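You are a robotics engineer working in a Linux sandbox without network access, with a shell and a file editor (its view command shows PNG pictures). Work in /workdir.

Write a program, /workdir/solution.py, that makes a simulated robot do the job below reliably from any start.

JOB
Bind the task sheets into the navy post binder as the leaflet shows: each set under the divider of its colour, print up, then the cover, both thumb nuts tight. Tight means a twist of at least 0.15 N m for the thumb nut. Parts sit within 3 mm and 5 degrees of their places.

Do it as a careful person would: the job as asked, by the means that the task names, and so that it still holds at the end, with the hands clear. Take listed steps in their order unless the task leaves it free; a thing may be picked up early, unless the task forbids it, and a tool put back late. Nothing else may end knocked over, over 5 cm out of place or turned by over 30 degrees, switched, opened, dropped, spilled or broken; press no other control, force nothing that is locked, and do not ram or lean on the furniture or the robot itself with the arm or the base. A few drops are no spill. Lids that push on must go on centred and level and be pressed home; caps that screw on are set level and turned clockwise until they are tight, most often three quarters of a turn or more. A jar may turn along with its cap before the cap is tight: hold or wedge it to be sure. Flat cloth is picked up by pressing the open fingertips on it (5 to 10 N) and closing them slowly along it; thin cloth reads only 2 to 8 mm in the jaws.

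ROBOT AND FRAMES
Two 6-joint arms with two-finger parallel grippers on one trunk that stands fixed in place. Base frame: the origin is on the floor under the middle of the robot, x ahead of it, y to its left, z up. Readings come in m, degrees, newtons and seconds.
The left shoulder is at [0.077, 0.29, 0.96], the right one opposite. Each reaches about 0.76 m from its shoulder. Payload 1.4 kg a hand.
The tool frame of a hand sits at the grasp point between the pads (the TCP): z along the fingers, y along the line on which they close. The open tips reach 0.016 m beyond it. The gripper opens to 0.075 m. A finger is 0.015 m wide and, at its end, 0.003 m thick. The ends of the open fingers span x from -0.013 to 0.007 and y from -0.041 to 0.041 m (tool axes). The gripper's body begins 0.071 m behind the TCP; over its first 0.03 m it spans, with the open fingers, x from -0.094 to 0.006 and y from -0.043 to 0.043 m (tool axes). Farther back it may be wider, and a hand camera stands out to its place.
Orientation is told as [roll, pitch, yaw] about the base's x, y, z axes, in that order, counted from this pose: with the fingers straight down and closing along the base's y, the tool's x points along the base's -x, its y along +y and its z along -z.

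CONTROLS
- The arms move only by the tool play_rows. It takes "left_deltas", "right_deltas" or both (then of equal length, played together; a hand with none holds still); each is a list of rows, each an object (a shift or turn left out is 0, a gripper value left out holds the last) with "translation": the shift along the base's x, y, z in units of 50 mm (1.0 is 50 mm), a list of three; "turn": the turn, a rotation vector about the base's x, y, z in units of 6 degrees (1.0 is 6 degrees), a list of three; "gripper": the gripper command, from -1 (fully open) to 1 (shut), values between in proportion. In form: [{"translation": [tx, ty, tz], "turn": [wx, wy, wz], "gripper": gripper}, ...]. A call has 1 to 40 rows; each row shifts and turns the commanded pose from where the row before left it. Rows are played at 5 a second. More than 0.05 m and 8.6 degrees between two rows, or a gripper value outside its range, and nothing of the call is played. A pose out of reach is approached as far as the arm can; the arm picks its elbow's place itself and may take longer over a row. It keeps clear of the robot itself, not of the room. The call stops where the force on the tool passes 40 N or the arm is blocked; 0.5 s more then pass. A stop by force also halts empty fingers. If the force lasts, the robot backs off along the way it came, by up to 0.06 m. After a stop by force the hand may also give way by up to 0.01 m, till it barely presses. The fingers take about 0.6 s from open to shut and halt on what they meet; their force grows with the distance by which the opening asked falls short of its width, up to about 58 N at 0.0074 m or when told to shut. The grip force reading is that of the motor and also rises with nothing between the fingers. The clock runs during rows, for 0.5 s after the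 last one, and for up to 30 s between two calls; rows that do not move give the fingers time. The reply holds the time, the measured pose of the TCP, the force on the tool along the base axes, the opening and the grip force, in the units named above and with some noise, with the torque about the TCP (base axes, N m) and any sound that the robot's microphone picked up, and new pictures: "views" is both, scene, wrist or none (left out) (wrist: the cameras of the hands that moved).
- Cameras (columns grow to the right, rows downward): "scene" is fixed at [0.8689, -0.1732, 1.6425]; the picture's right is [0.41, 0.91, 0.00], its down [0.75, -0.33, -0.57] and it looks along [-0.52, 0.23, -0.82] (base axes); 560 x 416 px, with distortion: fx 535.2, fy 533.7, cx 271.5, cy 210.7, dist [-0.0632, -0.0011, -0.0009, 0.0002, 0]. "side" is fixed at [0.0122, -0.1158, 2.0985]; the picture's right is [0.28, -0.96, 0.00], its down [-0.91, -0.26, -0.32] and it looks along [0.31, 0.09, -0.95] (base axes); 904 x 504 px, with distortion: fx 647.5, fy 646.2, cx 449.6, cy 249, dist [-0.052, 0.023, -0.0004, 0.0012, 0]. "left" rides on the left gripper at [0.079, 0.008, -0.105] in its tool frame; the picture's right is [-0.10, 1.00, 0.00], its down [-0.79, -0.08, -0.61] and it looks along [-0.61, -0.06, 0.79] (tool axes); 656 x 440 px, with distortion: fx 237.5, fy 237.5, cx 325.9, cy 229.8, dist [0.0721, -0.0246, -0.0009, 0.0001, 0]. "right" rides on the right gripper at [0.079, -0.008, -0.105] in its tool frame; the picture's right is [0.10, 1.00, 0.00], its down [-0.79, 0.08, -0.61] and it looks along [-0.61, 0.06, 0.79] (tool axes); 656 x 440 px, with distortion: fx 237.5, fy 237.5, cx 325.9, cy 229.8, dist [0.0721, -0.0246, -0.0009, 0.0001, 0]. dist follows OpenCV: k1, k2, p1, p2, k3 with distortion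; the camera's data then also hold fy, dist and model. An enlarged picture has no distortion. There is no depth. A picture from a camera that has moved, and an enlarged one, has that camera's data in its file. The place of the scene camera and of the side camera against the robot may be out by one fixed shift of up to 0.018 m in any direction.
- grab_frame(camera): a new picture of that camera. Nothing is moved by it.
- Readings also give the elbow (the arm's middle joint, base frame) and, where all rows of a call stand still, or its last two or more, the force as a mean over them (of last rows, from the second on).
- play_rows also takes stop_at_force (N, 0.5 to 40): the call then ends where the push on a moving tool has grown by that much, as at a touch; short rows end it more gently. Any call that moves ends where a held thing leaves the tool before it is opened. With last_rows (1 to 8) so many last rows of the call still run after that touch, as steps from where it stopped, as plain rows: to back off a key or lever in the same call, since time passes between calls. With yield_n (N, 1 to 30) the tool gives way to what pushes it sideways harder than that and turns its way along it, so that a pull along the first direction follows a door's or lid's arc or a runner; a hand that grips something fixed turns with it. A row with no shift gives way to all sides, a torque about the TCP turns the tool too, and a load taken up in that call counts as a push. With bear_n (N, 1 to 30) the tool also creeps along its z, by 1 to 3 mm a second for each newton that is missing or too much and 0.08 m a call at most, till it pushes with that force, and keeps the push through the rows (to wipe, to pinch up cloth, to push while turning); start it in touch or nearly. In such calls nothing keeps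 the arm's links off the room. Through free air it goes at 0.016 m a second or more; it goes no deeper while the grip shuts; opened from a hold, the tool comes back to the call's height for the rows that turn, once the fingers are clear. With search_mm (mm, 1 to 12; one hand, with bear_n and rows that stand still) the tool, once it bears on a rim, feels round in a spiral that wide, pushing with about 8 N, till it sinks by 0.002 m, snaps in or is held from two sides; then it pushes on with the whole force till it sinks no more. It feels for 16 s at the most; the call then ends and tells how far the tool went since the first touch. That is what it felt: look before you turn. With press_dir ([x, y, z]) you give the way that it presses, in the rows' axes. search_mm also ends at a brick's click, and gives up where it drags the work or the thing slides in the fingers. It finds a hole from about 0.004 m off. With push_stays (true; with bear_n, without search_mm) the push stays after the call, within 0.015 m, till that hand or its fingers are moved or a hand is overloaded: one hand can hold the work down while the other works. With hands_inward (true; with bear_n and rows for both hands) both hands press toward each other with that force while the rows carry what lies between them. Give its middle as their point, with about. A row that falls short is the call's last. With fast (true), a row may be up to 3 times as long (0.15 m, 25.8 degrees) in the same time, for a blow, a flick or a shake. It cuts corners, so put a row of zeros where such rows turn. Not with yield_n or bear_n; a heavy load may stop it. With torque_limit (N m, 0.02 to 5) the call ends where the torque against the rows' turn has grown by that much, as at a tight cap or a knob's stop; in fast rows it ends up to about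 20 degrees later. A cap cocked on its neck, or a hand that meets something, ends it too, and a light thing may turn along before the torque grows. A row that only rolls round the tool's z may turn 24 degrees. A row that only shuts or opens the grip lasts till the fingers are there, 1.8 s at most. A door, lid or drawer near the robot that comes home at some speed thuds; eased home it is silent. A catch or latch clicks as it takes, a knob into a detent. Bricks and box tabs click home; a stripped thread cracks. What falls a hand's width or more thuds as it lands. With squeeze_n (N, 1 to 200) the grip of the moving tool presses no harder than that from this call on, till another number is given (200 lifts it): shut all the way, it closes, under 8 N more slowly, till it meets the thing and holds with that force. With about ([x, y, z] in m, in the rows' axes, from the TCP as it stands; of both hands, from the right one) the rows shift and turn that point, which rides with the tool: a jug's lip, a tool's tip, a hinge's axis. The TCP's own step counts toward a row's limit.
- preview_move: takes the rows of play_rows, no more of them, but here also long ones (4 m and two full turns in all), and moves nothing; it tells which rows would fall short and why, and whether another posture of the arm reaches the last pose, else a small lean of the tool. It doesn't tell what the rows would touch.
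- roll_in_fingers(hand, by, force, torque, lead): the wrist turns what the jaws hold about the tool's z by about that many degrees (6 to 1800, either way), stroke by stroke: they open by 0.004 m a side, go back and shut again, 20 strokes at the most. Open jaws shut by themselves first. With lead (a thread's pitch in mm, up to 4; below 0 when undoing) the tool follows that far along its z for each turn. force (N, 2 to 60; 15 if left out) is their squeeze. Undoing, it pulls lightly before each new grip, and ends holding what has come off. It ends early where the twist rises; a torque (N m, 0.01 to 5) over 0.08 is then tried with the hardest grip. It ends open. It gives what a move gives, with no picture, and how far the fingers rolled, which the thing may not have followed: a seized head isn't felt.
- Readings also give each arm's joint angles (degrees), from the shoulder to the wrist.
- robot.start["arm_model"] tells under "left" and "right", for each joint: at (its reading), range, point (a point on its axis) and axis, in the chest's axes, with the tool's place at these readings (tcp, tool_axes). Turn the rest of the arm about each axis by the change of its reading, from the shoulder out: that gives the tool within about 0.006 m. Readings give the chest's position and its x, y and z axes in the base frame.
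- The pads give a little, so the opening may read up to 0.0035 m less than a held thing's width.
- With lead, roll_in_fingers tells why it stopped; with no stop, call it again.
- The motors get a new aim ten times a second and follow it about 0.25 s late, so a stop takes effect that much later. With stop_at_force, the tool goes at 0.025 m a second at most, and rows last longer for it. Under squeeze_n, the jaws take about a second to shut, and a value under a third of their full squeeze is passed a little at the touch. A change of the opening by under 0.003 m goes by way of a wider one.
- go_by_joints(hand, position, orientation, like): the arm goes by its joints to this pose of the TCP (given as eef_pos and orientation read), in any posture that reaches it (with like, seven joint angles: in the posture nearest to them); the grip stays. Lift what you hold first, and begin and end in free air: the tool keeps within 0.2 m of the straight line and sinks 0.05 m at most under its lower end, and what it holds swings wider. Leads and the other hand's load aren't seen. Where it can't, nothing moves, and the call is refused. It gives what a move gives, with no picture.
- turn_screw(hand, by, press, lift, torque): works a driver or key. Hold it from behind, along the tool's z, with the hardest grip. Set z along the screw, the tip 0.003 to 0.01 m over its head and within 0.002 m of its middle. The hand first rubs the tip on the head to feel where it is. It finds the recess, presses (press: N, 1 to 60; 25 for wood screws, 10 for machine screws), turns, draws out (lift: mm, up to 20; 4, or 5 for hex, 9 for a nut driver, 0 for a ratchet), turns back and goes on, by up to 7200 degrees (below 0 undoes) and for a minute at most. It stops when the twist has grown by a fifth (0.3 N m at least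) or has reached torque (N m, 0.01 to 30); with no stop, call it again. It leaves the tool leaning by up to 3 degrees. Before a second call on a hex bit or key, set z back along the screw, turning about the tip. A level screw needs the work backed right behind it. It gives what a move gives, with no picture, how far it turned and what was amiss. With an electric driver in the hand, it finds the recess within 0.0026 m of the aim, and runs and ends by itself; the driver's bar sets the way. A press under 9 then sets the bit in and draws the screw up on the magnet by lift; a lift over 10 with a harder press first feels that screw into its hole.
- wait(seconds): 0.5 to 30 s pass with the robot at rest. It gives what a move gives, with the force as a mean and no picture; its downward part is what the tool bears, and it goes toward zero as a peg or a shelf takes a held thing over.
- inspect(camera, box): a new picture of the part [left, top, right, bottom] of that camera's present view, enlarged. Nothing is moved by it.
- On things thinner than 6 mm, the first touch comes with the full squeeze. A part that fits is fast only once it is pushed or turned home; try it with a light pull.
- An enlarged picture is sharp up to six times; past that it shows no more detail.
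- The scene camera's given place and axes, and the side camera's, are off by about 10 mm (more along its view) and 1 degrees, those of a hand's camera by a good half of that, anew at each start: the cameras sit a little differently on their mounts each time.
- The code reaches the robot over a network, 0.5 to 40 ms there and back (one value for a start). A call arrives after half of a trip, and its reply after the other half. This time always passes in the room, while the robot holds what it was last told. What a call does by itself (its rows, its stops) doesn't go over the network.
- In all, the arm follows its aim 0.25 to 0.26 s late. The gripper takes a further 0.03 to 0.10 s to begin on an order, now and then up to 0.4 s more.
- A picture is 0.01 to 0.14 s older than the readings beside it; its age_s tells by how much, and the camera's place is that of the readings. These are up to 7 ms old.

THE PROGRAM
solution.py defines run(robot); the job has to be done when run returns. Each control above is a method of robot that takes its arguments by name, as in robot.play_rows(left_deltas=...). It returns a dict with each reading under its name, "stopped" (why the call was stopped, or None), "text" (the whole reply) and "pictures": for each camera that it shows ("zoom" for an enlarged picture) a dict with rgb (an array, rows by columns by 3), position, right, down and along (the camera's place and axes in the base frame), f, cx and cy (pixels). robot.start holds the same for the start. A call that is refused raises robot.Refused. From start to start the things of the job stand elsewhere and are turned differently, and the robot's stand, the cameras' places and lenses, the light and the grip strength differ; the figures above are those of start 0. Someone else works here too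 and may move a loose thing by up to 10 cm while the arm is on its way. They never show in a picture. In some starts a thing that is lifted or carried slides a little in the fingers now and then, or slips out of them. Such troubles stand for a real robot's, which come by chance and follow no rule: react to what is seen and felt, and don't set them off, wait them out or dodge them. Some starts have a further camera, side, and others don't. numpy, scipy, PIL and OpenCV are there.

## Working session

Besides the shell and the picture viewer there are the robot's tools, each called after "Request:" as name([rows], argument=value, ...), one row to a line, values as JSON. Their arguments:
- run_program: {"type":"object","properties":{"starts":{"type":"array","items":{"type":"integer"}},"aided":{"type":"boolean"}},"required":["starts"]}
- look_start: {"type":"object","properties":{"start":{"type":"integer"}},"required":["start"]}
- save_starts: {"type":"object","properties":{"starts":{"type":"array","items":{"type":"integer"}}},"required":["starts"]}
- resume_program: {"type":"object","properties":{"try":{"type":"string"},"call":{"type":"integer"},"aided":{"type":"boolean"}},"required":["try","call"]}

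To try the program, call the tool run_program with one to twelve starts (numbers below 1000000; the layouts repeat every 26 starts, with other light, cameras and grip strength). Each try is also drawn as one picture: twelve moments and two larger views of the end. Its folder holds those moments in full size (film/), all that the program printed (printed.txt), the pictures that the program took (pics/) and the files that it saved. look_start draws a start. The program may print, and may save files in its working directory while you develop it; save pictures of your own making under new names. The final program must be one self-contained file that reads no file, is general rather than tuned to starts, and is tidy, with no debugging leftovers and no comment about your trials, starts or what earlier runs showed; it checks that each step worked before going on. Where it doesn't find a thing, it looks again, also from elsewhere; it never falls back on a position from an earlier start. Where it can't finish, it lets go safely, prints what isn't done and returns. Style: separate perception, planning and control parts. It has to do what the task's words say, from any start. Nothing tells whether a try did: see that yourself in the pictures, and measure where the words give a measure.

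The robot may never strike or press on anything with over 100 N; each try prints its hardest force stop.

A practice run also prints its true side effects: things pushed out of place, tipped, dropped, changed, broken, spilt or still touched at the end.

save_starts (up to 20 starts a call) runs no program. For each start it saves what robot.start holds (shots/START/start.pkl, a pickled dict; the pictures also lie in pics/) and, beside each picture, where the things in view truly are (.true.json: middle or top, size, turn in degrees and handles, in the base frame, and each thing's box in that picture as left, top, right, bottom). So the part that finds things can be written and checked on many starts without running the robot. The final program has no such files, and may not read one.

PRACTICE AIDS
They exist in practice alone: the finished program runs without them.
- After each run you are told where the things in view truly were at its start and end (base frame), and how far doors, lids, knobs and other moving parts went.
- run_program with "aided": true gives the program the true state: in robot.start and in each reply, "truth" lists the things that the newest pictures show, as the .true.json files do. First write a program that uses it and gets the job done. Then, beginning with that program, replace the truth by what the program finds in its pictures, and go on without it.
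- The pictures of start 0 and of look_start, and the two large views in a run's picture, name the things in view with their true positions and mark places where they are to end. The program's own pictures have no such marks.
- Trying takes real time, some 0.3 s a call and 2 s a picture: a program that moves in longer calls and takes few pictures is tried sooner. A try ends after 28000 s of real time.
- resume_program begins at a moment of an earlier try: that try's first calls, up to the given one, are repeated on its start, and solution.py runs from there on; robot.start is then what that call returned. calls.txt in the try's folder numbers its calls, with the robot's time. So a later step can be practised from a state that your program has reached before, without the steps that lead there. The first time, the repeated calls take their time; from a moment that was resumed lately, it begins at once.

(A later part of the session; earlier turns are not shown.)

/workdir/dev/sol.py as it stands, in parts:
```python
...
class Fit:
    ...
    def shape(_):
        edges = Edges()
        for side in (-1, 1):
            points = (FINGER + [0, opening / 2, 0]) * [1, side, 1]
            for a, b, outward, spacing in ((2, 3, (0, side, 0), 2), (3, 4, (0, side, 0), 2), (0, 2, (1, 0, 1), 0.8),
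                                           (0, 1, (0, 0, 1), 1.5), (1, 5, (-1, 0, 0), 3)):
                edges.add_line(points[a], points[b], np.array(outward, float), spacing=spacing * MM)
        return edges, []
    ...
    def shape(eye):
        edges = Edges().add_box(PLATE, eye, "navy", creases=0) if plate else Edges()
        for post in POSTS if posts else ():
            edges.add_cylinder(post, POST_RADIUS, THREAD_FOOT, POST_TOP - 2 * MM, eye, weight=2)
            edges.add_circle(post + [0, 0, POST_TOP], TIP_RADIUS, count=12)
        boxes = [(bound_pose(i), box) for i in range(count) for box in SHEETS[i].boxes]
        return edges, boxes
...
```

Request:
run_program(starts=[124,125,126,127,128,129,130,131,132,133,134,135])

```text
start 124: the program ran to its end; ended at 786 s after 496 calls; force stops 0; side effects: none; picture: runs/027_start124/film.png
truly, at the start (base frame, m): navy post binder middle [0.477, 0.313, 0.767], turned -85.0 degrees; yellow task sheet set middle [0.454, -0.039, 0.83], turned -75.0 degrees; yellow divider middle [0.45, -0.131, 0.837], turned 87.0 degrees; pink task sheet set middle [0.451, -0.101, 0.83], turned -75.0 degrees; pink divider middle [0.458, 0.055, 0.837], turned 87.0 degrees; blue task sheet set middle [0.457, 0.022, 0.83], turned -75.0 degrees; blue divider middle [0.453, -0.069, 0.837], turned 87.0 degrees; navy binder cover middle [0.455, -0.008, 0.841], turned -76.0 degrees; thumb nut middle [0.563, 0.091, 0.763], turned 106.0 degrees; thumb nut middle [0.453, 0.177, 0.757], turned 116.0 degrees; desk sorter middle [0.455, -0.016, 0.776], turned -93.0 degrees; binder leaflet middle [0.713, 0.262, 0.883], turned -91.0 degrees; highlighter cap middle [0.61, -0.261, 0.759], turned 178.0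 degrees; glue stick cap middle [0.64, -0.04, 0.831], turned -90.0 degrees; glue stick middle [0.64, -0.04, 0.793], turned -90.0 degrees; highlighter middle [0.612, -0.213, 0.759], turned 177.0 degrees
truly, at the end (base frame, m): navy post binder middle [0.435, 0.401, 0.767], turned -117.0 degrees; yellow task sheet set middle [0.436, 0.406, 0.756], turned -117.0 degrees; yellow divider middle [0.433, 0.399, 0.759], turned -117.0 degrees; pink task sheet set middle [0.436, 0.406, 0.763], turned -117.0 degrees; pink divider middle [0.433, 0.399, 0.766], turned -117.0 degrees; blue task sheet set middle [0.436, 0.406, 0.769], turned -117.0 degrees; blue divider middle [0.433, 0.4, 0.772], turned -117.0 degrees; navy binder cover middle [0.434, 0.401, 0.775], turned -117.0 degrees; thumb nut middle [0.43, 0.479, 0.783], turned 171.0 degrees; thumb nut middle [0.501, 0.443, 0.783], turned 170.0 degrees
truly, parts that move: stapler arm turns from 0 (shut) to 9 (open) degrees: -0 at the start, -0 to -0 on the way, -0 at the end
The binder is complete.
calls 496 clock 785.8

start 125: the program ran to its end; ended at 587 s after 426 calls; force stops 0; side effects: none; picture: runs/027_start125/film.png
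truly, at the start (base frame, m): navy post binder middle [0.471, 0.121, 0.767], turned -56.0 degrees; yellow task sheet set middle [0.47, -0.223, 0.83], turned -96.0 degrees; yellow divider middle [0.47, -0.315, 0.837], turned 90.0 degrees; pink task sheet set middle [0.47, -0.285, 0.83], turned -96.0 degrees; pink divider middle [0.47, -0.129, 0.837], turned 90.0 degrees; blue task sheet set middle [0.47, -0.161, 0.83], turned -96.0 degrees; blue divider middle [0.47, -0.253, 0.837], turned 90.0 degrees; navy binder cover middle [0.47, -0.192, 0.841], turned -95.0 degrees; thumb nut middle [0.442, -0.414, 0.757], turned 56.0 degrees; thumb nut middle [0.361, -0.056, 0.758], turned -74.0 degrees; desk sorter middle [0.47, -0.2, 0.776], turned -90.0 degrees; glue stick cap middle [0.64, -0.24, 0.831], turned -90.0 degrees; highlighter middle [0.612, -0.413, 0.759], turned 177.0 degrees; glue stick middle [0.64, -0.24, 0.793], turned -90.0 degrees; highlighter cap middle [0.609, -0.461, 0.759], turned 178.0 degrees; marker pen middle [0.652, -0.403, 0.759], turned 3.0 degrees
truly, at the end (base frame, m): navy post binder middle [0.476, 0.296, 0.767], turned -74.0 degrees; yellow task sheet set middle [0.474, 0.3, 0.756], turned -74.0 degrees; yellow divider middle [0.476, 0.294, 0.759], turned -74.0 degrees; pink task sheet set middle [0.474, 0.3, 0.763], turned -74.0 degrees; pink divider middle [0.476, 0.294, 0.766], turned -74.0 degrees; blue task sheet set middle [0.474, 0.3, 0.769], turned -74.0 degrees; blue divider middle [0.47, -0.253, 0.837], turned 90.0 degrees; navy binder cover middle [0.47, -0.192, 0.841], turned -99.0 degrees; thumb nut middle [0.442, -0.414, 0.757], turned 56.0 degrees; thumb nut middle [0.361, -0.056, 0.758], turned -74.0 degrees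; desk sorter middle [0.47, -0.2, 0.776], turned -90.0 degrees; highlighter cap middle [0.609, -0.461, 0.759], turned 178.0 degrees; highlighter middle [0.612, -0.413, 0.759], turned 177.0 degrees; glue stick cap middle [0.64, -0.24, 0.831], turned -90.0 degrees; marker pen middle [0.652, -0.403, 0.759], turned 3.0 degrees; marker pen cap middle [0.654, -0.451, 0.759], turned 2.0 degrees
truly, parts that move: stapler arm turns from 0 (shut) to 9 (open) degrees: -0 at the start, -0 to -0 on the way, -0 at the end
Trying again: the blue task sheet set does not lie flat on the posts.
Trying again: the blue task sheet set does not lie flat on the posts.
Trying again: the blue task sheet set does not lie flat on the posts.
Trying again: the blue task sheet set does not lie flat on the posts.
Trying again: the blue task sheet set does not lie flat on the posts.
Stopped: the blue task sheet set does not lie flat on the posts.
Not done: the blue divider is not bound; the navy binder cover is not bound; the nut of post 1 is not tight; the nut of post 2 is not tight.
calls 426 clock 586.5

start 126: the program ran to its end; ended at 804 s after 517 calls; force stops 0; side effects: none; picture: runs/027_start126/film.png
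truly, at the start (base frame, m): navy post binder middle [0.407, 0.129, 0.767], turned -96.0 degrees; yellow task sheet set middle [0.441, -0.149, 0.83], turned -76.0 degrees; yellow divider middle [0.438, -0.241, 0.837], turned 89.0 degrees; pink task sheet set middle [0.439, -0.211, 0.83], turned -76.0 degrees; pink divider middle [0.443, -0.055, 0.837], turned 89.0 degrees; blue task sheet set middle [0.442, -0.087, 0.83], turned -76.0 degrees; blue divider middle [0.44, -0.179, 0.837], turned 89.0 degrees; navy binder cover middle [0.442, -0.118, 0.841], turned -77.0 degrees; thumb nut middle [0.305, -0.078, 0.757], turned -54.0 degrees; thumb nut middle [0.531, -0.022, 0.763], turned -85.0 degrees; desk sorter middle [0.441, -0.126, 0.776], turned -91.0 degrees; highlighter cap middle [0.559, -0.411, 0.759], turned 178.0 degrees; highlighter middle [0.562, -0.363, 0.759], turned 177.0 degrees; binder leaflet middle [0.667, 0.119, 0.883], turned -91.0 degrees; glue stick cap middle [0.59, -0.19, 0.831], turned -90.0 degrees; marker pen cap middle [0.604, -0.401, 0.759], turned 2.0 degrees
truly, at the end (base frame, m): navy post binder middle [0.428, 0.388, 0.767], turned -97.0 degrees; yellow task sheet set middle [0.428, 0.392, 0.756], turned -97.0 degrees; yellow divider middle [0.427, 0.385, 0.759], turned -97.0 degrees; pink task sheet set middle [0.428, 0.392, 0.763], turned -97.0 degrees; pink divider middle [0.427, 0.385, 0.766], turned -97.0 degrees; blue task sheet set middle [0.428, 0.392, 0.769], turned -97.0 degrees; blue divider middle [0.427, 0.385, 0.772], turned -97.0 degrees; navy binder cover middle [0.428, 0.387, 0.775], turned -97.0 degrees; thumb nut middle [0.476, 0.449, 0.783], turned -50.0 degrees; thumb nut middle [0.396, 0.459, 0.783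], turned -36.0 degrees; highlighter cap middle [0.559, -0.411, 0.759], turned 178.0 degrees; highlighter middle [0.562, -0.363, 0.759], turned 177.0 degrees; marker pen cap middle [0.604, -0.401, 0.759], turned 2.0 degrees; marker pen middle [0.602, -0.353, 0.759], turned 3.0 degrees; glue stick cap middle [0.59, -0.19, 0.831], turned -90.0 degrees; desk sorter middle [0.441, -0.126, 0.776], turned -91.0 degrees
truly, parts that move: stapler arm turns from 0 (shut) to 9 (open) degrees: -0 at the start, -0 to -0 on the way, -0 at the end
The binder is complete.
calls 517 clock 804.2

start 127: the program ran to its end; ended at 807 s after 503 calls; force stops 1, the hardest at 40 N; side effects: none; picture: runs/027_start127/film.png
truly, at the start (base frame, m): navy post binder middle [0.418, 0.257, 0.767], turned -65.0 degrees; yellow task sheet set middle [0.409, -0.092, 0.83], turned -88.0 degrees; yellow divider middle [0.413, -0.184, 0.837], turned 92.0 degrees; pink task sheet set middle [0.412, -0.154, 0.83], turned -88.0 degrees; pink divider middle [0.406, 0.002, 0.837], turned 92.0 degrees; blue task sheet set middle [0.407, -0.03, 0.83], turned -88.0 degrees; blue divider middle [0.41, -0.122, 0.837], turned 92.0 degrees; navy binder cover middle [0.408, -0.061, 0.841], turned -88.0 degrees; thumb nut middle [0.496, 0.102, 0.757], turned 3.0 degrees; thumb nut middle [0.321, 0.071, 0.76], turned -22.0 degrees; desk sorter middle [0.408, -0.069, 0.776], turned -88.0 degrees; highlighter cap middle [0.56, -0.311, 0.759], turned 178.0 degrees; glue stick cap middle [0.59, -0.09, 0.831], turned -90.0 degrees; binder leaflet middle [0.68, 0.205, 0.883], turned -90.0 degrees; highlighter middle [0.562, -0.263, 0.759], turned 177.0 degrees; marker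 pen cap middle [0.604, -0.301, 0.759], turned 2.0 degrees
truly, at the end (base frame, m): navy post binder middle [0.433, 0.392, 0.767], turned -110.0 degrees; yellow task sheet set middle [0.434, 0.397, 0.756], turned -110.0 degrees; yellow divider middle [0.432, 0.39, 0.759], turned -110.0 degrees; pink task sheet set middle [0.434, 0.397, 0.763], turned -110.0 degrees; pink divider middle [0.432, 0.39, 0.766], turned -110.0 degrees; blue task sheet set middle [0.434, 0.397, 0.769], turned -110.0 degrees; blue divider middle [0.432, 0.39, 0.772], turned -110.0 degrees; navy binder cover middle [0.432, 0.392, 0.775], turned -110.0 degrees; thumb nut middle [0.419, 0.469, 0.783], turned 52.0 degrees; thumb nut middle [0.494, 0.441, 0.783], turned -75.0 degrees; highlighter cap middle [0.56, -0.311, 0.759], turned 178.0 degrees; highlighter middle [0.562, -0.263, 0.759], turned 177.0 degrees; marker pen cap middle [0.604, -0.301, 0.759], turned 2.0 degrees
truly, parts that move: stapler arm turns from 0 (shut) to 9 (open) degrees: -0 at the start, -0 to -0 on the way, -0 at the end
The binder is complete.
calls 503 clock 806.8

start 128: the program ran to its end; ended at 526 s after 364 calls; force stops 6, the hardest at 43 N; side effects: none; picture: runs/027_start128/film.png
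truly, at the start (base frame, m): navy post binder middle [0.427, 0.241, 0.767], turned -124.0 degrees; yellow task sheet set middle [0.447, -0.118, 0.83], turned -98.0 degrees; yellow divider middle [0.443, -0.21, 0.837], turned 88.0 degrees; pink task sheet set middle [0.444, -0.18, 0.83], turned -98.0 degrees; pink divider middle [0.45, -0.024, 0.837], turned 88.0 degrees; blue task sheet set middle [0.449, -0.056, 0.83], turned -98.0 degrees; blue divider middle [0.445, -0.148, 0.837], turned 88.0 degrees; navy binder cover middle [0.448, -0.087, 0.841], turned -97.0 degrees; thumb nut middle [0.34, 0.019, 0.76], turned -153.0 degrees; thumb nut middle [0.496, -0.284, 0.757], turned -73.0 degrees; highlighter cap middle [0.559, -0.361, 0.759], turned 178.0 degrees; desk sorter middle [0.447, -0.095, 0.776], turned -92.0 degrees; highlighter middle [0.562, -0.313, 0.759], turned 177.0 degrees; marker pen cap middle [0.604, -0.351, 0.759], turned 2.0 degrees; marker pen middle [0.602, -0.303, 0.759], turned 3.0 degrees
truly, at the end (base frame, m): navy post binder middle [0.427, 0.382, 0.767], turned -104.0 degrees; yellow task sheet set middle [0.428, 0.387, 0.756], turned -104.0 degrees; yellow divider middle [0.426, 0.381, 0.759], turned -104.0 degrees; pink task sheet set middle [0.428, 0.387, 0.763], turned -104.0 degrees; pink divider middle [0.426, 0.38, 0.766], turned -104.0 degrees; blue task sheet set middle [0.428, 0.387, 0.769], turned -104.0 degrees; blue divider middle [0.426, 0.38, 0.772], turned -104.0 degrees; navy binder cover middle [0.427, 0.382, 0.775], turned -104.0 degrees; thumb nut middle [0.34, 0.024, 0.76], turned -145.0 degrees; thumb nut middle [0.496, -0.284, 0.757], turned -73.0 degrees; highlighter cap middle [0.559, -0.361, 0.759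], turned 178.0 degrees; highlighter middle [0.562, -0.313, 0.759], turned 177.0 degrees; marker pen cap middle [0.604, -0.351, 0.759], turned 2.0 degrees; marker pen middle [0.602, -0.303, 0.759], turned 3.0 degrees; desk sorter middle [0.447, -0.095, 0.776], turned -92.0 degrees
Trying again: the left hand was stopped in row 1 (left hand): the force on the tool passed its limit at 43 N (the readings are from after the stop); the commanded pose is now the measured one.
Trying again: the fingers missed the thumb nut.
Trying again: the left hand was stopped in row 1 (left hand): the force on the tool passed its limit at 41 N (the readings are from after the stop); the commanded pose is now the measured one.
Trying again: the left hand was stopped in row 1 (left hand): the force on the tool passed its limit at 42 N (the readings are from after the stop); the commanded pose is now the measured one.
Trying again: the left hand was stopped in row 1 (left hand): the force on the tool passed its limit at 43 N (the readings are from after the stop); the commanded pose is now the measured one.
Stopped: the left hand was stopped in row 1 (left hand): the force on the tool passed its limit at 42 N (the readings are from after the stop); the commanded pose is now the measured one.
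Not done: the nut of post 1 is not tight; the nut of post 2 is not tight.
calls 364 clock 526.3

start 129: the program ran to its end; ended at 873 s after 540 calls; force stops 0; side effects: none; picture: runs/027_start129/film.png
truly, at the start (base frame, m): navy post binder middle [0.377, 0.227, 0.767], turned -94.0 degrees; yellow task sheet set middle [0.383, -0.047, 0.83], turned -86.0 degrees; yellow divider middle [0.39, -0.139, 0.837], turned 94.0 degrees; pink task sheet set middle [0.388, -0.109, 0.83], turned -86.0 degrees; pink divider middle [0.377, 0.047, 0.837], turned 94.0 degrees; blue task sheet set middle [0.379, 0.015, 0.83], turned -86.0 degrees; blue divider middle [0.385, -0.077, 0.837], turned 94.0 degrees; navy binder cover middle [0.381, -0.016, 0.841], turned -86.0 degrees; thumb nut middle [0.244, 0.089, 0.757], turned 158.0 degrees; thumb nut middle [0.363, -0.226, 0.757], turned -176.0 degrees; highlighter cap middle [0.51, -0.311, 0.759], turned 178.0 degrees; desk sorter middle [0.382, -0.024, 0.776], turned -86.0 degrees; highlighter middle [0.512, -0.263, 0.759], turned 177.0 degrees; marker pen cap middle [0.554, -0.301, 0.759], turned 2.0 degrees; marker pen middle [0.552, -0.253, 0.759], turned 3.0 degrees; binder leaflet middle [0.63, 0.205, 0.883], turned -90.0 degrees
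truly, at the end (base frame, m): navy post binder middle [0.398, 0.391, 0.767], turned -106.0 degrees; yellow divider middle [0.397, 0.389, 0.759], turned -106.0 degrees; pink divider middle [0.397, 0.389, 0.766], turned -106.0 degrees; navy binder cover middle [0.397, 0.391, 0.775], turned -106.0 degrees; thumb nut middle [0.455, 0.444, 0.783], turned -97.0 degrees; thumb nut middle [0.378, 0.467, 0.783], turned -39.0 degrees; highlighter cap middle [0.51, -0.311, 0.759], turned 178.0 degrees; highlighter middle [0.512, -0.263, 0.759], turned 177.0 degrees; marker pen cap middle [0.554, -0.301, 0.759], turned 2.0 degrees; marker pen middle [0.552, -0.253, 0.759], turned 3.0 degrees
truly, parts that move: stapler arm turns from 0 (shut) to 9 (open) degrees: -0 at the start, -0 to -0 on the way, -0 at the end
The binder is complete.
calls 540 clock 872.6

start 130: the program ran to its end; ended at 934 s after 590 calls; force stops 0; side effects: none; picture: runs/027_start130/film.png
truly, at the start (base frame, m): navy post binder middle [0.425, 0.195, 0.767], turned 83.0 degrees; yellow task sheet set middle [0.42, -0.123, 0.83], turned -86.0 degrees; yellow divider middle [0.42, -0.215, 0.837], turned 90.0 degrees; pink task sheet set middle [0.42, -0.185, 0.83], turned -85.0 degrees; pink divider middle [0.42, -0.029, 0.837], turned 90.0 degrees; blue task sheet set middle [0.42, -0.061, 0.83], turned -89.0 degrees; blue divider middle [0.42, -0.153, 0.837], turned 90.0 degrees; navy binder cover middle [0.42, -0.092, 0.841], turned -85.0 degrees; thumb nut middle [0.507, 0.045, 0.758], turned 148.0 degrees; thumb nut middle [0.454, -0.306, 0.757], turned -38.0 degrees; highlighter cap middle [0.559, -0.361, 0.759], turned 178.0 degrees; desk sorter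 middle [0.42, -0.1, 0.776], turned -90.0 degrees; highlighter middle [0.562, -0.313, 0.759], turned 177.0 degrees; marker pen cap middle [0.604, -0.351, 0.759], turned 2.0 degrees; binder leaflet middle [0.68, 0.155, 0.883], turned -90.0 degrees; marker pen middle [0.602, -0.303, 0.759], turned 3.0 degrees
truly, at the end (base frame, m): navy post binder middle [0.414, 0.402, 0.767], turned -88.0 degrees; yellow task sheet set middle [0.413, 0.406, 0.756], turned -88.0 degrees; yellow divider middle [0.413, 0.399, 0.759], turned -88.0 degrees; pink task sheet set middle [0.413, 0.406, 0.763], turned -88.0 degrees; pink divider middle [0.413, 0.399, 0.766], turned -88.0 degrees; navy binder cover middle [0.413, 0.401, 0.775], turned -88.0 degrees; thumb nut middle [0.452, 0.47, 0.783], turned -56.0 degrees; thumb nut middle [0.372, 0.467, 0.783], turned 100.0 degrees; highlighter cap middle [0.559, -0.361, 0.759], turned 178.0 degrees; highlighter middle [0.562, -0.313, 0.759], turned 177.0 degrees; marker pen cap middle [0.604, -0.351, 0.759], turned 2.0 degrees; marker pen middle [0.602, -0.303, 0.759], turned 3.0 degrees; desk sorter middle [0.42, -0.1, 0.776], turned -90.0 degrees
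truly, parts that move: stapler arm turns from 0 (shut) to 9 (open) degrees: -0 at the start, -0 to -0 on the way, -0 at the end
The binder is complete.
calls 590 clock 934.3

start 131: the program ran to its end; ended at 1055 s after 711 calls; force stops 0; side effects: none; picture: runs/027_start131/film.png
truly, at the start (base frame, m): navy post binder middle [0.464, 0.311, 0.767], turned -19.0 degrees; yellow task sheet set middle [0.47, -0.073, 0.83], turned -90.0 degrees; yellow divider middle [0.47, -0.165, 0.837], turned 90.0 degrees; pink task sheet set middle [0.47, -0.135, 0.83], turned -90.0 degrees; pink divider middle [0.47, 0.021, 0.837], turned 90.0 degrees; blue task sheet set middle [0.47, -0.011, 0.83], turned -90.0 degrees; blue divider middle [0.47, -0.103, 0.837], turned 90.0 degrees; navy binder cover middle [0.47, -0.042, 0.841], turned -90.0 degrees; thumb nut middle [0.369, 0.121, 0.757], turned -147.0 degrees; thumb nut middle [0.516, -0.236, 0.757], turned 114.0 degrees; desk sorter middle [0.47, -0.05, 0.776], turned -90.0 degrees; highlighter cap middle [0.609, -0.311, 0.759], turned 178.0 degrees; binder leaflet middle [0.706, 0.219, 0.883], turned -89.0 degrees; highlighter middle [0.612, -0.263, 0.759], turned 177.0 degrees; marker pen cap middle [0.654, -0.301, 0.759], turned 2.0 degrees
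truly, at the end (base frame, m): navy post binder middle [0.427, 0.4, 0.767], turned -101.0 degrees; yellow task sheet set middle [0.427, 0.404, 0.756], turned -101.0 degrees; yellow divider middle [0.425, 0.397, 0.759], turned -101.0 degrees; pink task sheet set middle [0.427, 0.404, 0.763], turned -101.0 degrees; pink divider middle [0.425, 0.397, 0.766], turned -101.0 degrees; blue task sheet set middle [0.427, 0.404, 0.769], turned -101.0 degrees; blue divider middle [0.425, 0.397, 0.772], turned -101.0 degrees; navy binder cover middle [0.426, 0.399, 0.775], turned -101.0 degrees; thumb nut middle [0.478, 0.458, 0.783], turned -92.0 degrees; thumb nut middle [0.4, 0.473, 0.783], turned 159.0 degrees; highlighter cap middle [0.609, -0.311, 0.759], turned 178.0 degrees
Trying again: the blue divider does not go onto the posts.
Trying again: the post is not where it was.
Trying again: the post is not where it was.
Trying again: the post is not where it was.
Trying again: the thumb nut is not on its post.
Trying again: the thumb nut is not on its post.
The binder is complete.
calls 711 clock 1055.2

start 132: the program ran to its end; ended at 853 s after 538 calls; force stops 0; side effects: none; picture: runs/027_start132/film.png
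truly, at the start (base frame, m): navy post binder middle [0.424, 0.223, 0.767], turned 160.0 degrees; yellow task sheet set middle [0.413, -0.12, 0.83], turned -75.0 degrees; yellow divider middle [0.414, -0.212, 0.837], turned 90.0 degrees; pink task sheet set middle [0.413, -0.182, 0.83], turned -75.0 degrees; pink divider middle [0.413, -0.026, 0.837], turned 90.0 degrees; blue task sheet set middle [0.413, -0.058, 0.83], turned -75.0 degrees; blue divider middle [0.413, -0.15, 0.837], turned 90.0 degrees; navy binder cover middle [0.413, -0.089, 0.841], turned -76.0 degrees; thumb nut middle [0.497, 0.005, 0.763], turned -168.0 degrees; thumb nut middle [0.345, -0.268, 0.757], turned 48.0 degrees; desk sorter middle [0.413, -0.097, 0.776], turned -90.0 degrees; binder leaflet middle [0.672, 0.172, 0.883], turned -90.0 degrees; highlighter cap middle [0.559, -0.361, 0.759], turned 178.0 degrees; highlighter middle [0.562, -0.313, 0.759], turned 177.0 degrees; glue stick cap middle [0.59, -0.14, 0.831], turned -90.0 degrees; marker pen cap middle [0.604, -0.351, 0.759], turned 2.0 degrees
truly, at the end (base frame, m): navy post binder middle [0.421, 0.373, 0.767], turned -104.0 degrees; yellow task sheet set middle [0.421, 0.378, 0.756], turned -104.0 degrees; yellow divider middle [0.42, 0.371, 0.759], turned -104.0 degrees; pink task sheet set middle [0.421, 0.378, 0.763], turned -104.0 degrees; pink divider middle [0.42, 0.371, 0.766], turned -104.0 degrees; navy binder cover middle [0.42, 0.373, 0.775], turned -104.0 degrees; thumb nut middle [0.476, 0.428, 0.783], turned -117.0 degrees; thumb nut middle [0.398, 0.448, 0.783], turned -176.0 degrees; highlighter cap middle [0.559, -0.361, 0.759], turned 178.0 degrees; highlighter middle [0.562, -0.313, 0.759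], turned 177.0 degrees; marker pen cap middle [0.604, -0.351, 0.759], turned 2.0 degrees; marker pen middle [0.602, -0.303, 0.759], turned 3.0 degrees; desk sorter middle [0.413, -0.097, 0.776], turned -90.0 degrees
truly, parts that move: stapler arm turns from 0 (shut) to 9 (open) degrees: -0 at the start, -0 to -0 on the way, -0 at the end
The binder is complete.
calls 538 clock 853.4

start 133: the program ran to its end; ended at 835 s after 519 calls; force stops 0; side effects: none; picture: runs/027_start133/film.png
truly, at the start (base frame, m): navy post binder middle [0.427, 0.25, 0.767], turned 60.0 degrees; yellow task sheet set middle [0.42, -0.123, 0.83], turned -90.0 degrees; yellow divider middle [0.42, -0.215, 0.837], turned 90.0 degrees; pink task sheet set middle [0.42, -0.185, 0.83], turned -90.0 degrees; pink divider middle [0.42, -0.029, 0.837], turned 90.0 degrees; blue task sheet set middle [0.42, -0.061, 0.83], turned -90.0 degrees; blue divider middle [0.42, -0.153, 0.837], turned 90.0 degrees; navy binder cover middle [0.42, -0.092, 0.841], turned -90.0 degrees; thumb nut middle [0.434, 0.078, 0.757], turned 8.0 degrees; thumb nut middle [0.285, -0.001, 0.757], turned -65.0 degrees; desk sorter middle [0.42, -0.1, 0.776], turned -90.0 degrees; highlighter cap middle [0.559, -0.361, 0.759], turned 178.0 degrees; binder leaflet middle [0.68, 0.155, 0.883], turned -90.0 degrees; highlighter middle [0.562, -0.313, 0.759], turned 177.0 degrees; glue stick cap middle [0.59, -0.14, 0.831], turned -90.0 degrees; marker pen cap middle [0.604, -0.351, 0.759], turned 2.0 degrees
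truly, at the end (base frame, m): navy post binder middle [0.444, 0.384, 0.767], turned -96.0 degrees; yellow task sheet set middle [0.444, 0.389, 0.756], turned -96.0 degrees; yellow divider middle [0.444, 0.382, 0.759], turned -96.0 degrees; pink task sheet set middle [0.444, 0.389, 0.763], turned -96.0 degrees; pink divider middle [0.444, 0.382, 0.766], turned -96.0 degrees; blue task sheet set middle [0.444, 0.389, 0.769], turned -96.0 degrees; blue divider middle [0.444, 0.382, 0.772], turned -96.0 degrees; navy binder cover middle [0.444, 0.384, 0.775], turned -96.0 degrees; thumb nut middle [0.411, 0.455, 0.783], turned 68.0 degrees; thumb nut middle [0.491, 0.447, 0.783], turned 29.0 degrees; highlighter cap middle [0.559, -0.361, 0.759], turned 178.0 degrees; highlighter middle [0.562, -0.313, 0.759], turned 177.0 degrees; marker pen cap middle [0.604, -0.351, 0.759], turned 2.0 degrees; marker pen middle [0.602, -0.303, 0.759], turned 3.0 degrees; desk sorter middle [0.42, -0.1, 0.776], turned -90.0 degrees
truly, parts that move: stapler arm turns from 0 (shut) to 9 (open) degrees: -0 at the start, -0 to -0 on the way, -0 at the end
The binder is complete.
calls 519 clock 834.9

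start 134: the program ran to its end; ended at 825 s after 516 calls; force stops 0; side effects: none; picture: runs/027_start134/film.png
truly, at the start (base frame, m): navy post binder middle [0.466, 0.132, 0.767], turned 103.0 degrees; yellow task sheet set middle [0.457, -0.191, 0.83], turned -106.0 degrees; yellow divider middle [0.465, -0.282, 0.837], turned 95.0 degrees; pink task sheet set middle [0.462, -0.253, 0.83], turned -106.0 degrees; pink divider middle [0.449, -0.097, 0.837], turned 95.0 degrees; blue task sheet set middle [0.451, -0.129, 0.83], turned -106.0 degrees; blue divider middle [0.46, -0.22, 0.837], turned 95.0 degrees; navy binder cover middle [0.454, -0.16, 0.841], turned -105.0 degrees; thumb nut middle [0.358, -0.076, 0.763], turned -72.0 degrees; thumb nut middle [0.375, -0.031, 0.758], turned 6.0 degrees; desk sorter middle [0.455, -0.168, 0.776], turned -85.0 degrees; binder leaflet middle [0.726, 0.109, 0.883], turned -91.0 degrees; glue stick cap middle [0.64, -0.19, 0.831], turned -90.0 degrees
truly, at the end (base frame, m): navy post binder middle [0.455, 0.392, 0.767], turned -111.0 degrees; yellow task sheet set middle [0.456, 0.397, 0.756], turned -111.0 degrees; yellow divider middle [0.453, 0.39, 0.759], turned -111.0 degrees; pink divider middle [0.454, 0.39, 0.766], turned -112.0 degrees; navy binder cover middle [0.455, 0.392, 0.775], turned -112.0 degrees; thumb nut middle [0.442, 0.469, 0.783], turned -5.0 degrees; thumb nut middle [0.517, 0.44, 0.783], turned 146.0 degrees; desk sorter middle [0.455, -0.168, 0.776], turned -85.0 degrees; highlighter cap middle [0.609, -0.411, 0.759], turned 178.0 degrees; highlighter middle [0.612, -0.363, 0.759], turned 177.0 degrees
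truly, parts that move: stapler arm turns from 0 (shut) to 9 (open) degrees: -0 at the start, -0 to -0 on the way, -0 at the end
The binder is complete.
calls 516 clock 825.3

start 135: the program ran to its end; ended at 667 s after 462 calls; force stops 0; side effects: none; picture: runs/027_start135/film.png
truly, at the start (base frame, m): navy post binder middle [0.476, 0.157, 0.767], turned -112.0 degrees; yellow task sheet set middle [0.458, -0.253, 0.83], turned -85.0 degrees; yellow divider middle [0.448, -0.344, 0.837], turned 83.0 degrees; pink task sheet set middle [0.451, -0.315, 0.83], turned -85.0 degrees; pink divider middle [0.47, -0.159, 0.837], turned 83.0 degrees; blue task sheet set middle [0.466, -0.191, 0.83], turned -85.0 degrees; blue divider middle [0.455, -0.283, 0.837], turned 83.0 degrees; navy binder cover middle [0.462, -0.222, 0.841], turned -85.0 degrees; thumb nut middle [0.453, -0.043, 0.757], turned -73.0 degrees; thumb nut middle [0.544, -0.115, 0.763], turned 179.0 degrees; desk sorter middle [0.461, -0.23, 0.776], turned -97.0 degrees; binder leaflet middle [0.73, 0.055, 0.883], turned -90.0 degrees; highlighter cap middle [0.609, -0.461, 0.759], turned 178.0 degrees
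truly, at the end (base frame, m): navy post binder middle [0.491, 0.337, 0.767], turned -110.0 degrees; yellow task sheet set middle [0.493, 0.342, 0.756], turned -110.0 degrees; yellow divider middle [0.489, 0.334, 0.759], turned -110.0 degrees; pink task sheet set middle [0.492, 0.341, 0.763], turned -110.0 degrees; pink divider middle [0.49, 0.334, 0.766], turned -110.0 degrees; blue task sheet set middle [0.491, 0.341, 0.774], turned -110.0 degrees; blue divider middle [0.455, -0.283, 0.837], turned 83.0 degrees; navy binder cover middle [0.462, -0.222, 0.841], turned -73.0 degrees; thumb nut middle [0.453, -0.043, 0.757], turned -73.0 degrees; thumb nut middle [0.544, -0.115, 0.763], turned 179.0 degrees; desk sorter middle [0.461, -0.23, 0.776], turned -97.0 degrees; highlighter cap middle [0.609, -0.461, 0.759], turned 178.0 degrees; highlighter middle [0.612, -0.413, 0.759], turned 177.0 degrees; glue stick cap middle [0.64, -0.24, 0.831], turned -90.0 degrees; marker pen cap middle [0.654, -0.451, 0.759], turned 2.0 degrees; marker pen middle [0.652, -0.403, 0.759], turned 3.0 degrees
Trying again: the yellow task sheet set does not go onto the posts.
Trying again: the blue task sheet set does not lie flat on the posts.
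Trying again: the blue task sheet set does not lie flat on the posts.
Trying again: the blue task sheet set does not lie flat on the posts.
Trying again: the blue task sheet set does not lie flat on the posts.
Trying again: the blue task sheet set does not lie flat on the posts.
Stopped: the blue task sheet set does not lie flat on the posts.
Not done: the blue divider is not bound; the navy binder cover is not bound; the nut of post 1 is not tight; the nut of post 2 is not tight.
calls 462 clock 667.4
```

```bash
cd /workdir/runs; n=$(grep -n "flatten blue task" 027_start125/log.txt | head -1 | cut -d: -f1); sed -n "$((n-14)),$((n+26))p" 027_start125/log.txt | cut -c1-170; echo ------; n=$(grep -n "flatten blue task" 027_start135/log.txt | head -1 | cut -d: -f1); sed -n "$((n-18)),$((n+26))p" 027_start135/log.txt | cut -c1-170
```

```text
 168  224.4   > thread blue task sheet set
 171  226.7    m55 left blue task sheet set: True 0.97 0.97 409 d [ 2.9  2.  -0.7  0.1 -0.1 -0.2]
 171  226.7    holes [[4.1, 0.4, 12.5], [3.4, 0.4, 13.5]] F [-4.9, -5.6, 1.9]
 172  227.7    holes [[0.3, -0.3, 11.4], [0.0, -0.3, 12.2]] F [-1.6, -2.2, 1.7]
 173  228.4    holes [[0.2, 0.1, 8.4], [0.5, 0.1, 8.4]] F [1.6, -0.2, -1.7]
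 174  229.1    holes [[0.2, -0.1, 6.3], [0.5, -0.1, 6.1]] F [-6.0, -5.9, 3.9]
 175  229.9    holes [[0.1, -0.0, 4.6], [0.2, -0.0, 4.4]] F [-3.9, -4.7, 2.8]
 176  230.6    holes [[0.2, 0.3, 2.0], [0.0, 0.3, 1.8]] F [-5.4, -5.4, 3.6]
 177  231.3    holes [[0.6, -0.0, -0.8], [0.4, -0.0, -1.3]] F [-6.0, -4.7, 3.4]
 178  232.0    holes [[0.4, -0.5, -3.2], [0.4, -0.5, -3.3]] F [0.7, 0.0, 0.2]
 179  232.8    holes [[0.3, -0.9, -7.0], [0.3, -0.9, -7.2]] F [-5.8, -5.9, 4.8]
 181  232.8    m56 left blue task sheet set: True 0.99 0.99 356 d [-0.1  0.4 -0.8 -0.3 -0.2  0.1]
 181  232.8    holes [[0.4, -0.6, -7.6], [0.3, -0.6, -8.2]] F [-5.8, -5.9, 4.8]
 181  232.8   > release_sheet blue task sheet set
 184  237.7   > flatten blue task sheet set
 184  237.7    > watch_posts
 186  237.7    m57 left blue task sheet set: True 0.88 0.88 215 d [ 0.3 -3.1  6.7 -0.4  2.2 -0. ]
 186  237.7    m58 left binder: True 0.89 0.82 406 d [-0.1  2.6  0.1  0.1 -0.2  0.1]
 186  237.7    > press_stack
 187  245.0     > shut
 188  245.9      = True left 0.0
 192  256.8    > watch_posts
 192  256.8     > look_at left [0.48, 0.343, 0.78]
 193  258.5      = True 
 195  258.5     m59 left binder: True 0.84 0.80 398 d [-1.5 -1.  -4.9  0.7 -0.3 -0.1]
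 197  258.5    m60 left blue task sheet set: True 0.84 0.84 214 d [ 0.1 -2.3 11.6 -1.   2.6 -0.2]
 197  258.5    m61 left binder: True 0.83 0.80 397 d [ 0.2 -0.   0.   0.2 -0.3  0.1]
 197  258.5    > press_stack
 197  258.5     > shut
 198  260.1      = True left 0.0
 202  271.0    > watch_posts
 202  271.0     > look_at left [0.471, 0.345, 0.78]
 203  272.8      = True 
 205  272.8     m62 left binder: True 0.79 0.76 396 d [ 2.7  4.1 -3.1  0.6 -0.6  0.8]
 207  272.8    m63 left blue task sheet set: True 0.88 0.88 215 d [ 0.  -2.1 11.  -0.8  3.7 -0.8]
 207  272.8    m64 left binder: True 0.73 0.69 395 d [ 0.1  0.1 -0.5  0.3  0.1 -0.1]
 207  272.8    > press_stack
 207  272.8     > shut
 208  274.5      = True left 0.0
 212  285.2    > watch_posts
 212  285.2     > look_at left [0.47, 0.346, 0.78]
------
 202  274.6    m59 left blue task sheet set: True 0.95 0.95 473 d [-0.1  0.1  0.4 -0.   0.1  0.2]
 202  274.6    holes [[0.3, 0.0, 16.6], [0.2, 0.0, 16.7]] F [-3.0, -5.6, 3.4]
 203  275.7    holes [[-0.5, 0.8, 14.7], [-0.4, 0.8, 14.6]] F [-2.9, -5.8, 2.7]
 204  276.4    holes [[0.6, 0.4, 10.0], [0.9, 0.4, 9.9]] F [1.4, 2.3, -1.7]
 205  277.2    holes [[1.0, 0.8, 6.3], [1.4, 0.8, 6.2]] F [-5.4, -7.8, 4.4]
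 206  277.9    holes [[0.0, 1.1, 4.0], [0.4, 1.1, 3.9]] F [-3.1, -5.6, 2.4]
 207  278.7    holes [[0.0, 1.1, 4.0], [0.4, 1.1, 3.9]] F [-1.6, -2.6, 1.3]
 208  279.4    holes [[0.6, -0.0, 3.3], [0.5, -0.0, 3.3]] F [-1.8, -2.6, 2.2]
 209  280.1    holes [[0.4, -0.5, 2.2], [0.4, -0.5, 2.1]] F [-4.1, -7.5, 5.8]
 210  280.9    holes [[0.4, -0.8, 1.0], [0.3, -0.8, 0.9]] F [-2.5, -5.2, 2.6]
 211  281.6    holes [[0.3, 0.0, 1.8], [0.3, 0.0, 1.7]] F [0.8, 2.6, -1.7]
 212  282.4    holes [[0.6, 0.1, 0.6], [0.6, 0.1, 0.5]] F [-4.1, -6.5, 4.8]
 213  283.1    holes [[-0.4, 0.5, 0.2], [-0.4, 0.5, 0.2]] F [0.1, -0.4, 1.1]
 214  283.8    holes [[-0.0, 0.6, -0.4], [0.0, 0.6, -0.5]] F [0.0, -0.6, 1.3]
 215  284.6    holes [[1.3, -0.6, -6.6], [1.4, -0.6, -6.7]] F [-1.7, -2.4, 2.0]
 217  284.6    m60 left blue task sheet set: True 1.00 1.00 414 d [-0.4 -0.8 -0.6 -0.  -0.1  0.1]
 217  284.6    holes [[1.0, -1.4, -7.2], [1.0, -1.4, -7.5]] F [-1.7, -2.4, 2.0]
 217  284.6   > release_sheet blue task sheet set
 220  292.1   > flatten blue task sheet set
 220  292.1    > watch_posts
 222  292.1    m61 left blue task sheet set: True 1.00 1.00 314 d [ 0.9 -1.5  9.6 -0.3  3.9  0. ]
 222  292.1    m62 left binder: True 0.74 0.71 385 d [-0.7  1.   0.   0.   0.   0. ]
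 222  292.1    > press_stack
 223  299.7     > shut
 224  300.6      = True left 0.0
 228  312.8    > watch_posts
 228  312.8     > look_at left [0.512, 0.382, 0.78]
 229  315.0      = True 
 231  315.0     m63 left binder: True 0.81 0.79 384 d [-5.  -1.8  3.   1.   1.6  0.5]
 233  315.0    m64 left blue task sheet set: True 1.00 1.00 318 d [ 0.7 -0.8  7.6 -1.2  2.9 -0.1]
 233  315.0    m65 left binder: True 0.81 0.78 385 d [-0.1  0.2 -0.3  0.1  0.1 -0.1]
 233  315.0    > press_stack
 233  315.0     > shut
 234  316.9      = True left 0.0
 238  328.3    > watch_posts
 238  328.3     > look_at left [0.502, 0.38, 0.78]
 239  330.4      = True 
 241  330.4     m66 left binder: True 0.79 0.77 394 d [-8.2  5.7  2.7  0.6  1.9  0. ]
 243  330.4    m67 left blue task sheet set: True 1.00 1.00 320 d [ 0.7 -0.8  7.5 -1.2  2.2 -0.1]
 243  330.4    m68 left binder: True 0.80 0.78 395 d [-0.1  0.2 -0.2  0.1  0.1 -0. ]
 243  330.4    > press_stack
 243  330.4     > shut
 244  332.7      = True left 0.0
 248  343.6    > watch_posts
 248  343.6     > look_at left [0.501, 0.377, 0.78]
```

```bash
cd /workdir/dev; cat m.py; python3 - <<'E'
import cv2,numpy as np
R='/workdir/runs/'
ims=[cv2.imread(R+f) for f in ('027_start125/m/57.jpg','027_start125/m/60.jpg','027_start135/m/61.jpg','027_start135/m/64.jpg')]
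w=max(i.shape[1] for i in ims); cv2.imwrite('/workdir/out/a.jpg',np.vstack([np.pad(i,((0,0),(0,w-i.shape[1]),(0,0))) for i in ims]))
E
```

```text
import sys,glob; from dbg import *
run=glob.glob(f'/workdir/runs/{sys.argv[1]}*')[0]
ims=[cv2.imread(f'{run}/m/{n}.jpg') for n in sys.argv[2:]]
tiles=[]
for n,im in zip(sys.argv[2:],ims):
    cv2.putText(im,n,(4,18),0,0.6,(0,255,255),2)
    k=max(1,round(im.shape[1]/656)); w=im.shape[1]//k; tiles+=[im[:,i*w:(i+1)*w] for i in range(k)]
montage(tiles,2 if len(tiles)<5 else 3,'/workdir/out/a.jpg',1,656 if len(tiles)<5 else 520)
```

View /workdir/out/a.jpg

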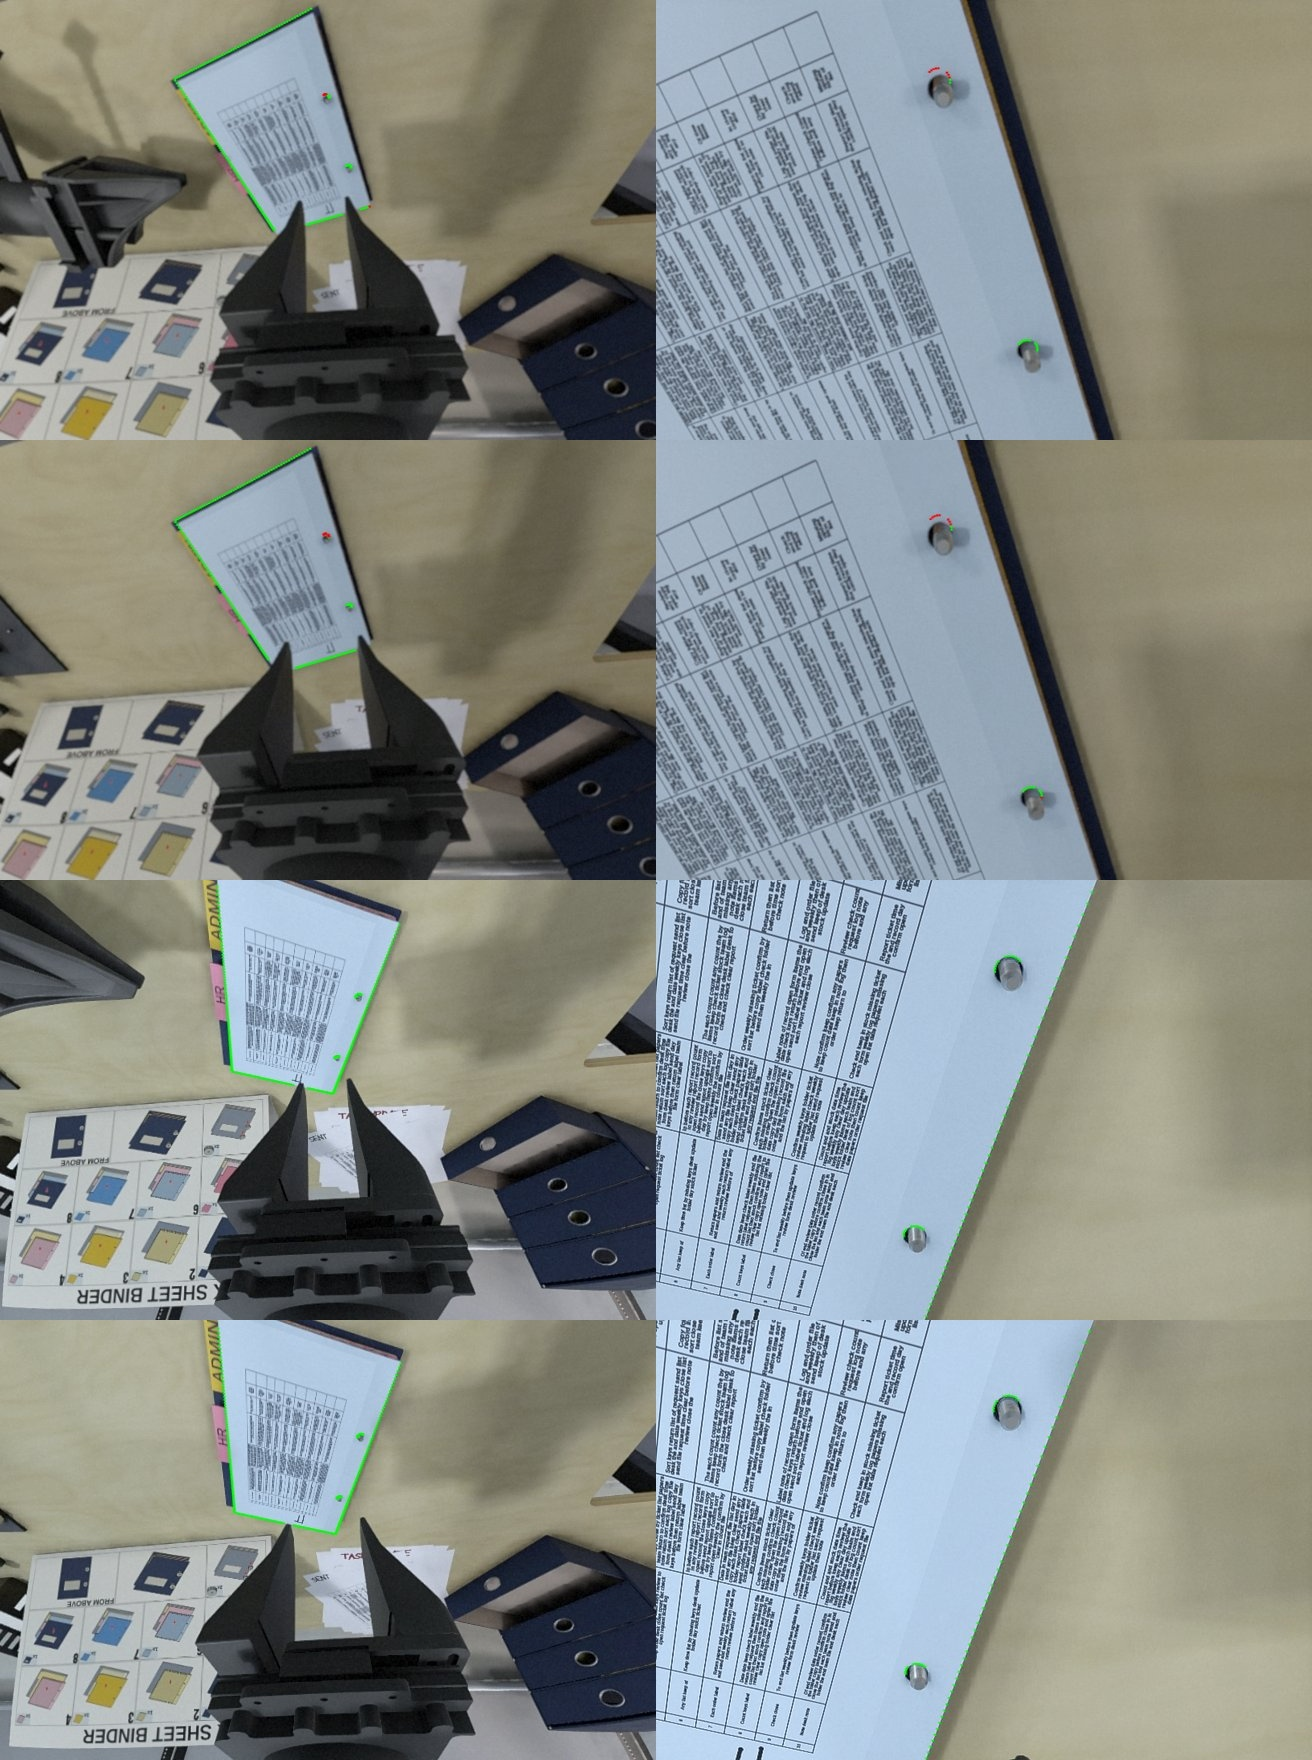

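```bash
cd /workdir/runs; n=$(grep -n "> fasten" 027_start128/log.txt | head -1 | cut -d: -f1); sed -n "$n,$((n+42))p" 027_start128/log.txt | cut -c1-150; echo ------; n=$(grep -n "STOP" 027_start127/log.txt | grep force | head -1 | cut -d: -f1); sed -n "$((n-12)),$((n+4))p" 027_start127/log.txt | cut -c1-170
```

```text
 265  367.1  > fasten 1
 265  367.1   > fetch_nut
 265  367.1    > find_nut
 265  367.1     > nut_places
 265  367.1      = <generator object Job.nut_places at 0x7f2ef333eb00> 
 265  367.1     > look_at left [0.403, -0.007, 0.761]
 266  370.6      = True 
 267  370.6     m75 left sorter: True 0.98 0.97 211 d [ 3.1  0.  -1.2 -0.6  0.5 -0. ]
 268  370.6     found thumb nut 1 [340.8  11.8 759.9] tilt 39
 268  370.6     = ('thumb nut 1', 'left', '.') 
 268  370.6    > pick_nut left thumb nut 1 .
 272  380.6     m76 left thumb nut 1: True 0.96 0.94 194 d [ 1.2  6.9  0.8  0.6 -0.  -0.2]
 275  382.4     m77 left thumb nut 1: True 0.97 0.90 196 d [ 0.3  0.2 -0.1  0.  -0.1 -0. ]
 278  385.5     STOP play_rows stopped in row 1 (left hand): the force on the tool passed its limit at 43 N (the readings are from after the stop); th
 278  385.5     ! the left hand was stopped in row 1 (left hand): the force on the tool passed its limit at 43 N (the readings are from after the stop
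 278  385.5    ! the left hand was stopped in row 1 (left hand): the force on the tool passed its limit at 43 N (the readings are from after the stop)
 278  385.5   ! the left hand was stopped in row 1 (left hand): the force on the tool passed its limit at 43 N (the readings are from after the stop);
 278  385.5  PRINT Trying again: the left hand was stopped in row 1 (left hand): the force on the tool passed its limit at 43 N (the readings are from
 278  385.5  > back_off
 280  388.8  snap fasten
 280  388.8  > fasten 1
 280  388.8   > fetch_nut
 280  388.8    > find_nut
 280  388.8     > nut_places
 280  388.8      = <generator object Job.nut_places at 0x7f2ef333eb00> 
 280  388.8     > look_at left [0.34, 0.012, 0.76]
 281  395.6      = True 
 282  395.6     m78 left sorter: True 0.97 0.97 241 d [-1.3  0.3 -0.3 -0.1  0.3  0.1]
 283  395.6     found thumb nut 1 [342.9  12.3 758. ] tilt 39
 283  395.6     = ('thumb nut 1', 'left', '.') 
 283  395.6    > pick_nut left thumb nut 1 .
 287  405.3     m79 left thumb nut 1: True 0.95 0.92 196 d [ 2.1  4.8  4.5  0.5  0.1 -0.3]
 290  407.1     m80 left thumb nut 1: True 0.98 0.93 196 d [-0.2 -0.9 -0.4 -0.1  0.1  0. ]
 295  411.4     > shut 0.019 0.026
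 296  412.2      STOP play_rows stopped in row 1 (left hand): the force on the tool passed its limit at 40 N (the readings are from after the stop); t
 296  412.2      = False left 35.7
 296  412.2     ! the fingers missed the thumb nut
 296  412.2    ! the fingers missed the thumb nut
 296  412.2   ! the fingers missed the thumb nut
 296  412.2  PRINT Trying again: the fingers missed the thumb nut.
 296  412.2  > back_off
 298  414.5  snap fasten
 298  414.5  > fasten 1
------
 259  363.4    > find_nut
 259  363.4     > nut_places
 259  363.4      = <generator object Job.nut_places at 0x7ff3498cab00> 
 259  363.4     > look_at left [0.325, 0.076, 0.759]
 260  366.4      = True 
 261  366.4     m75 left sorter: True 0.96 0.96 208 d [-1.4  0.6  1.9 -0.4  0.5  0.1]
 262  366.4     found thumb nut 2 [326.5  72.3 758. ] tilt 39
 262  366.4     = ('thumb nut 2', 'left', '.') 
 262  366.4    > pick_nut left thumb nut 2 .
 266  372.3     m76 left thumb nut 2: True 0.89 0.88 196 d [1.1 2.5 2.6 0.5 0.1 0.5]
 269  374.3     m77 left thumb nut 2: True 0.90 0.88 196 d [-1.   2.1 -0.5  0.6  0.4  0. ]
 274  378.7     > shut 0.019 0.026
 275  379.6      STOP play_rows stopped in row 1 (left hand): the force on the tool passed its limit at 40 N (the readings are from after the stop); the commanded pose is
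 275  379.6      = True left 21.6
 276  381.1     = True 
 278  381.1    m78 left thumb nut 2: True 0.76 0.73 148 d [-1.9  1.1 -3.5  1.4 -8.8 -0. ]
 278  381.1    = thumb nut 2 
```

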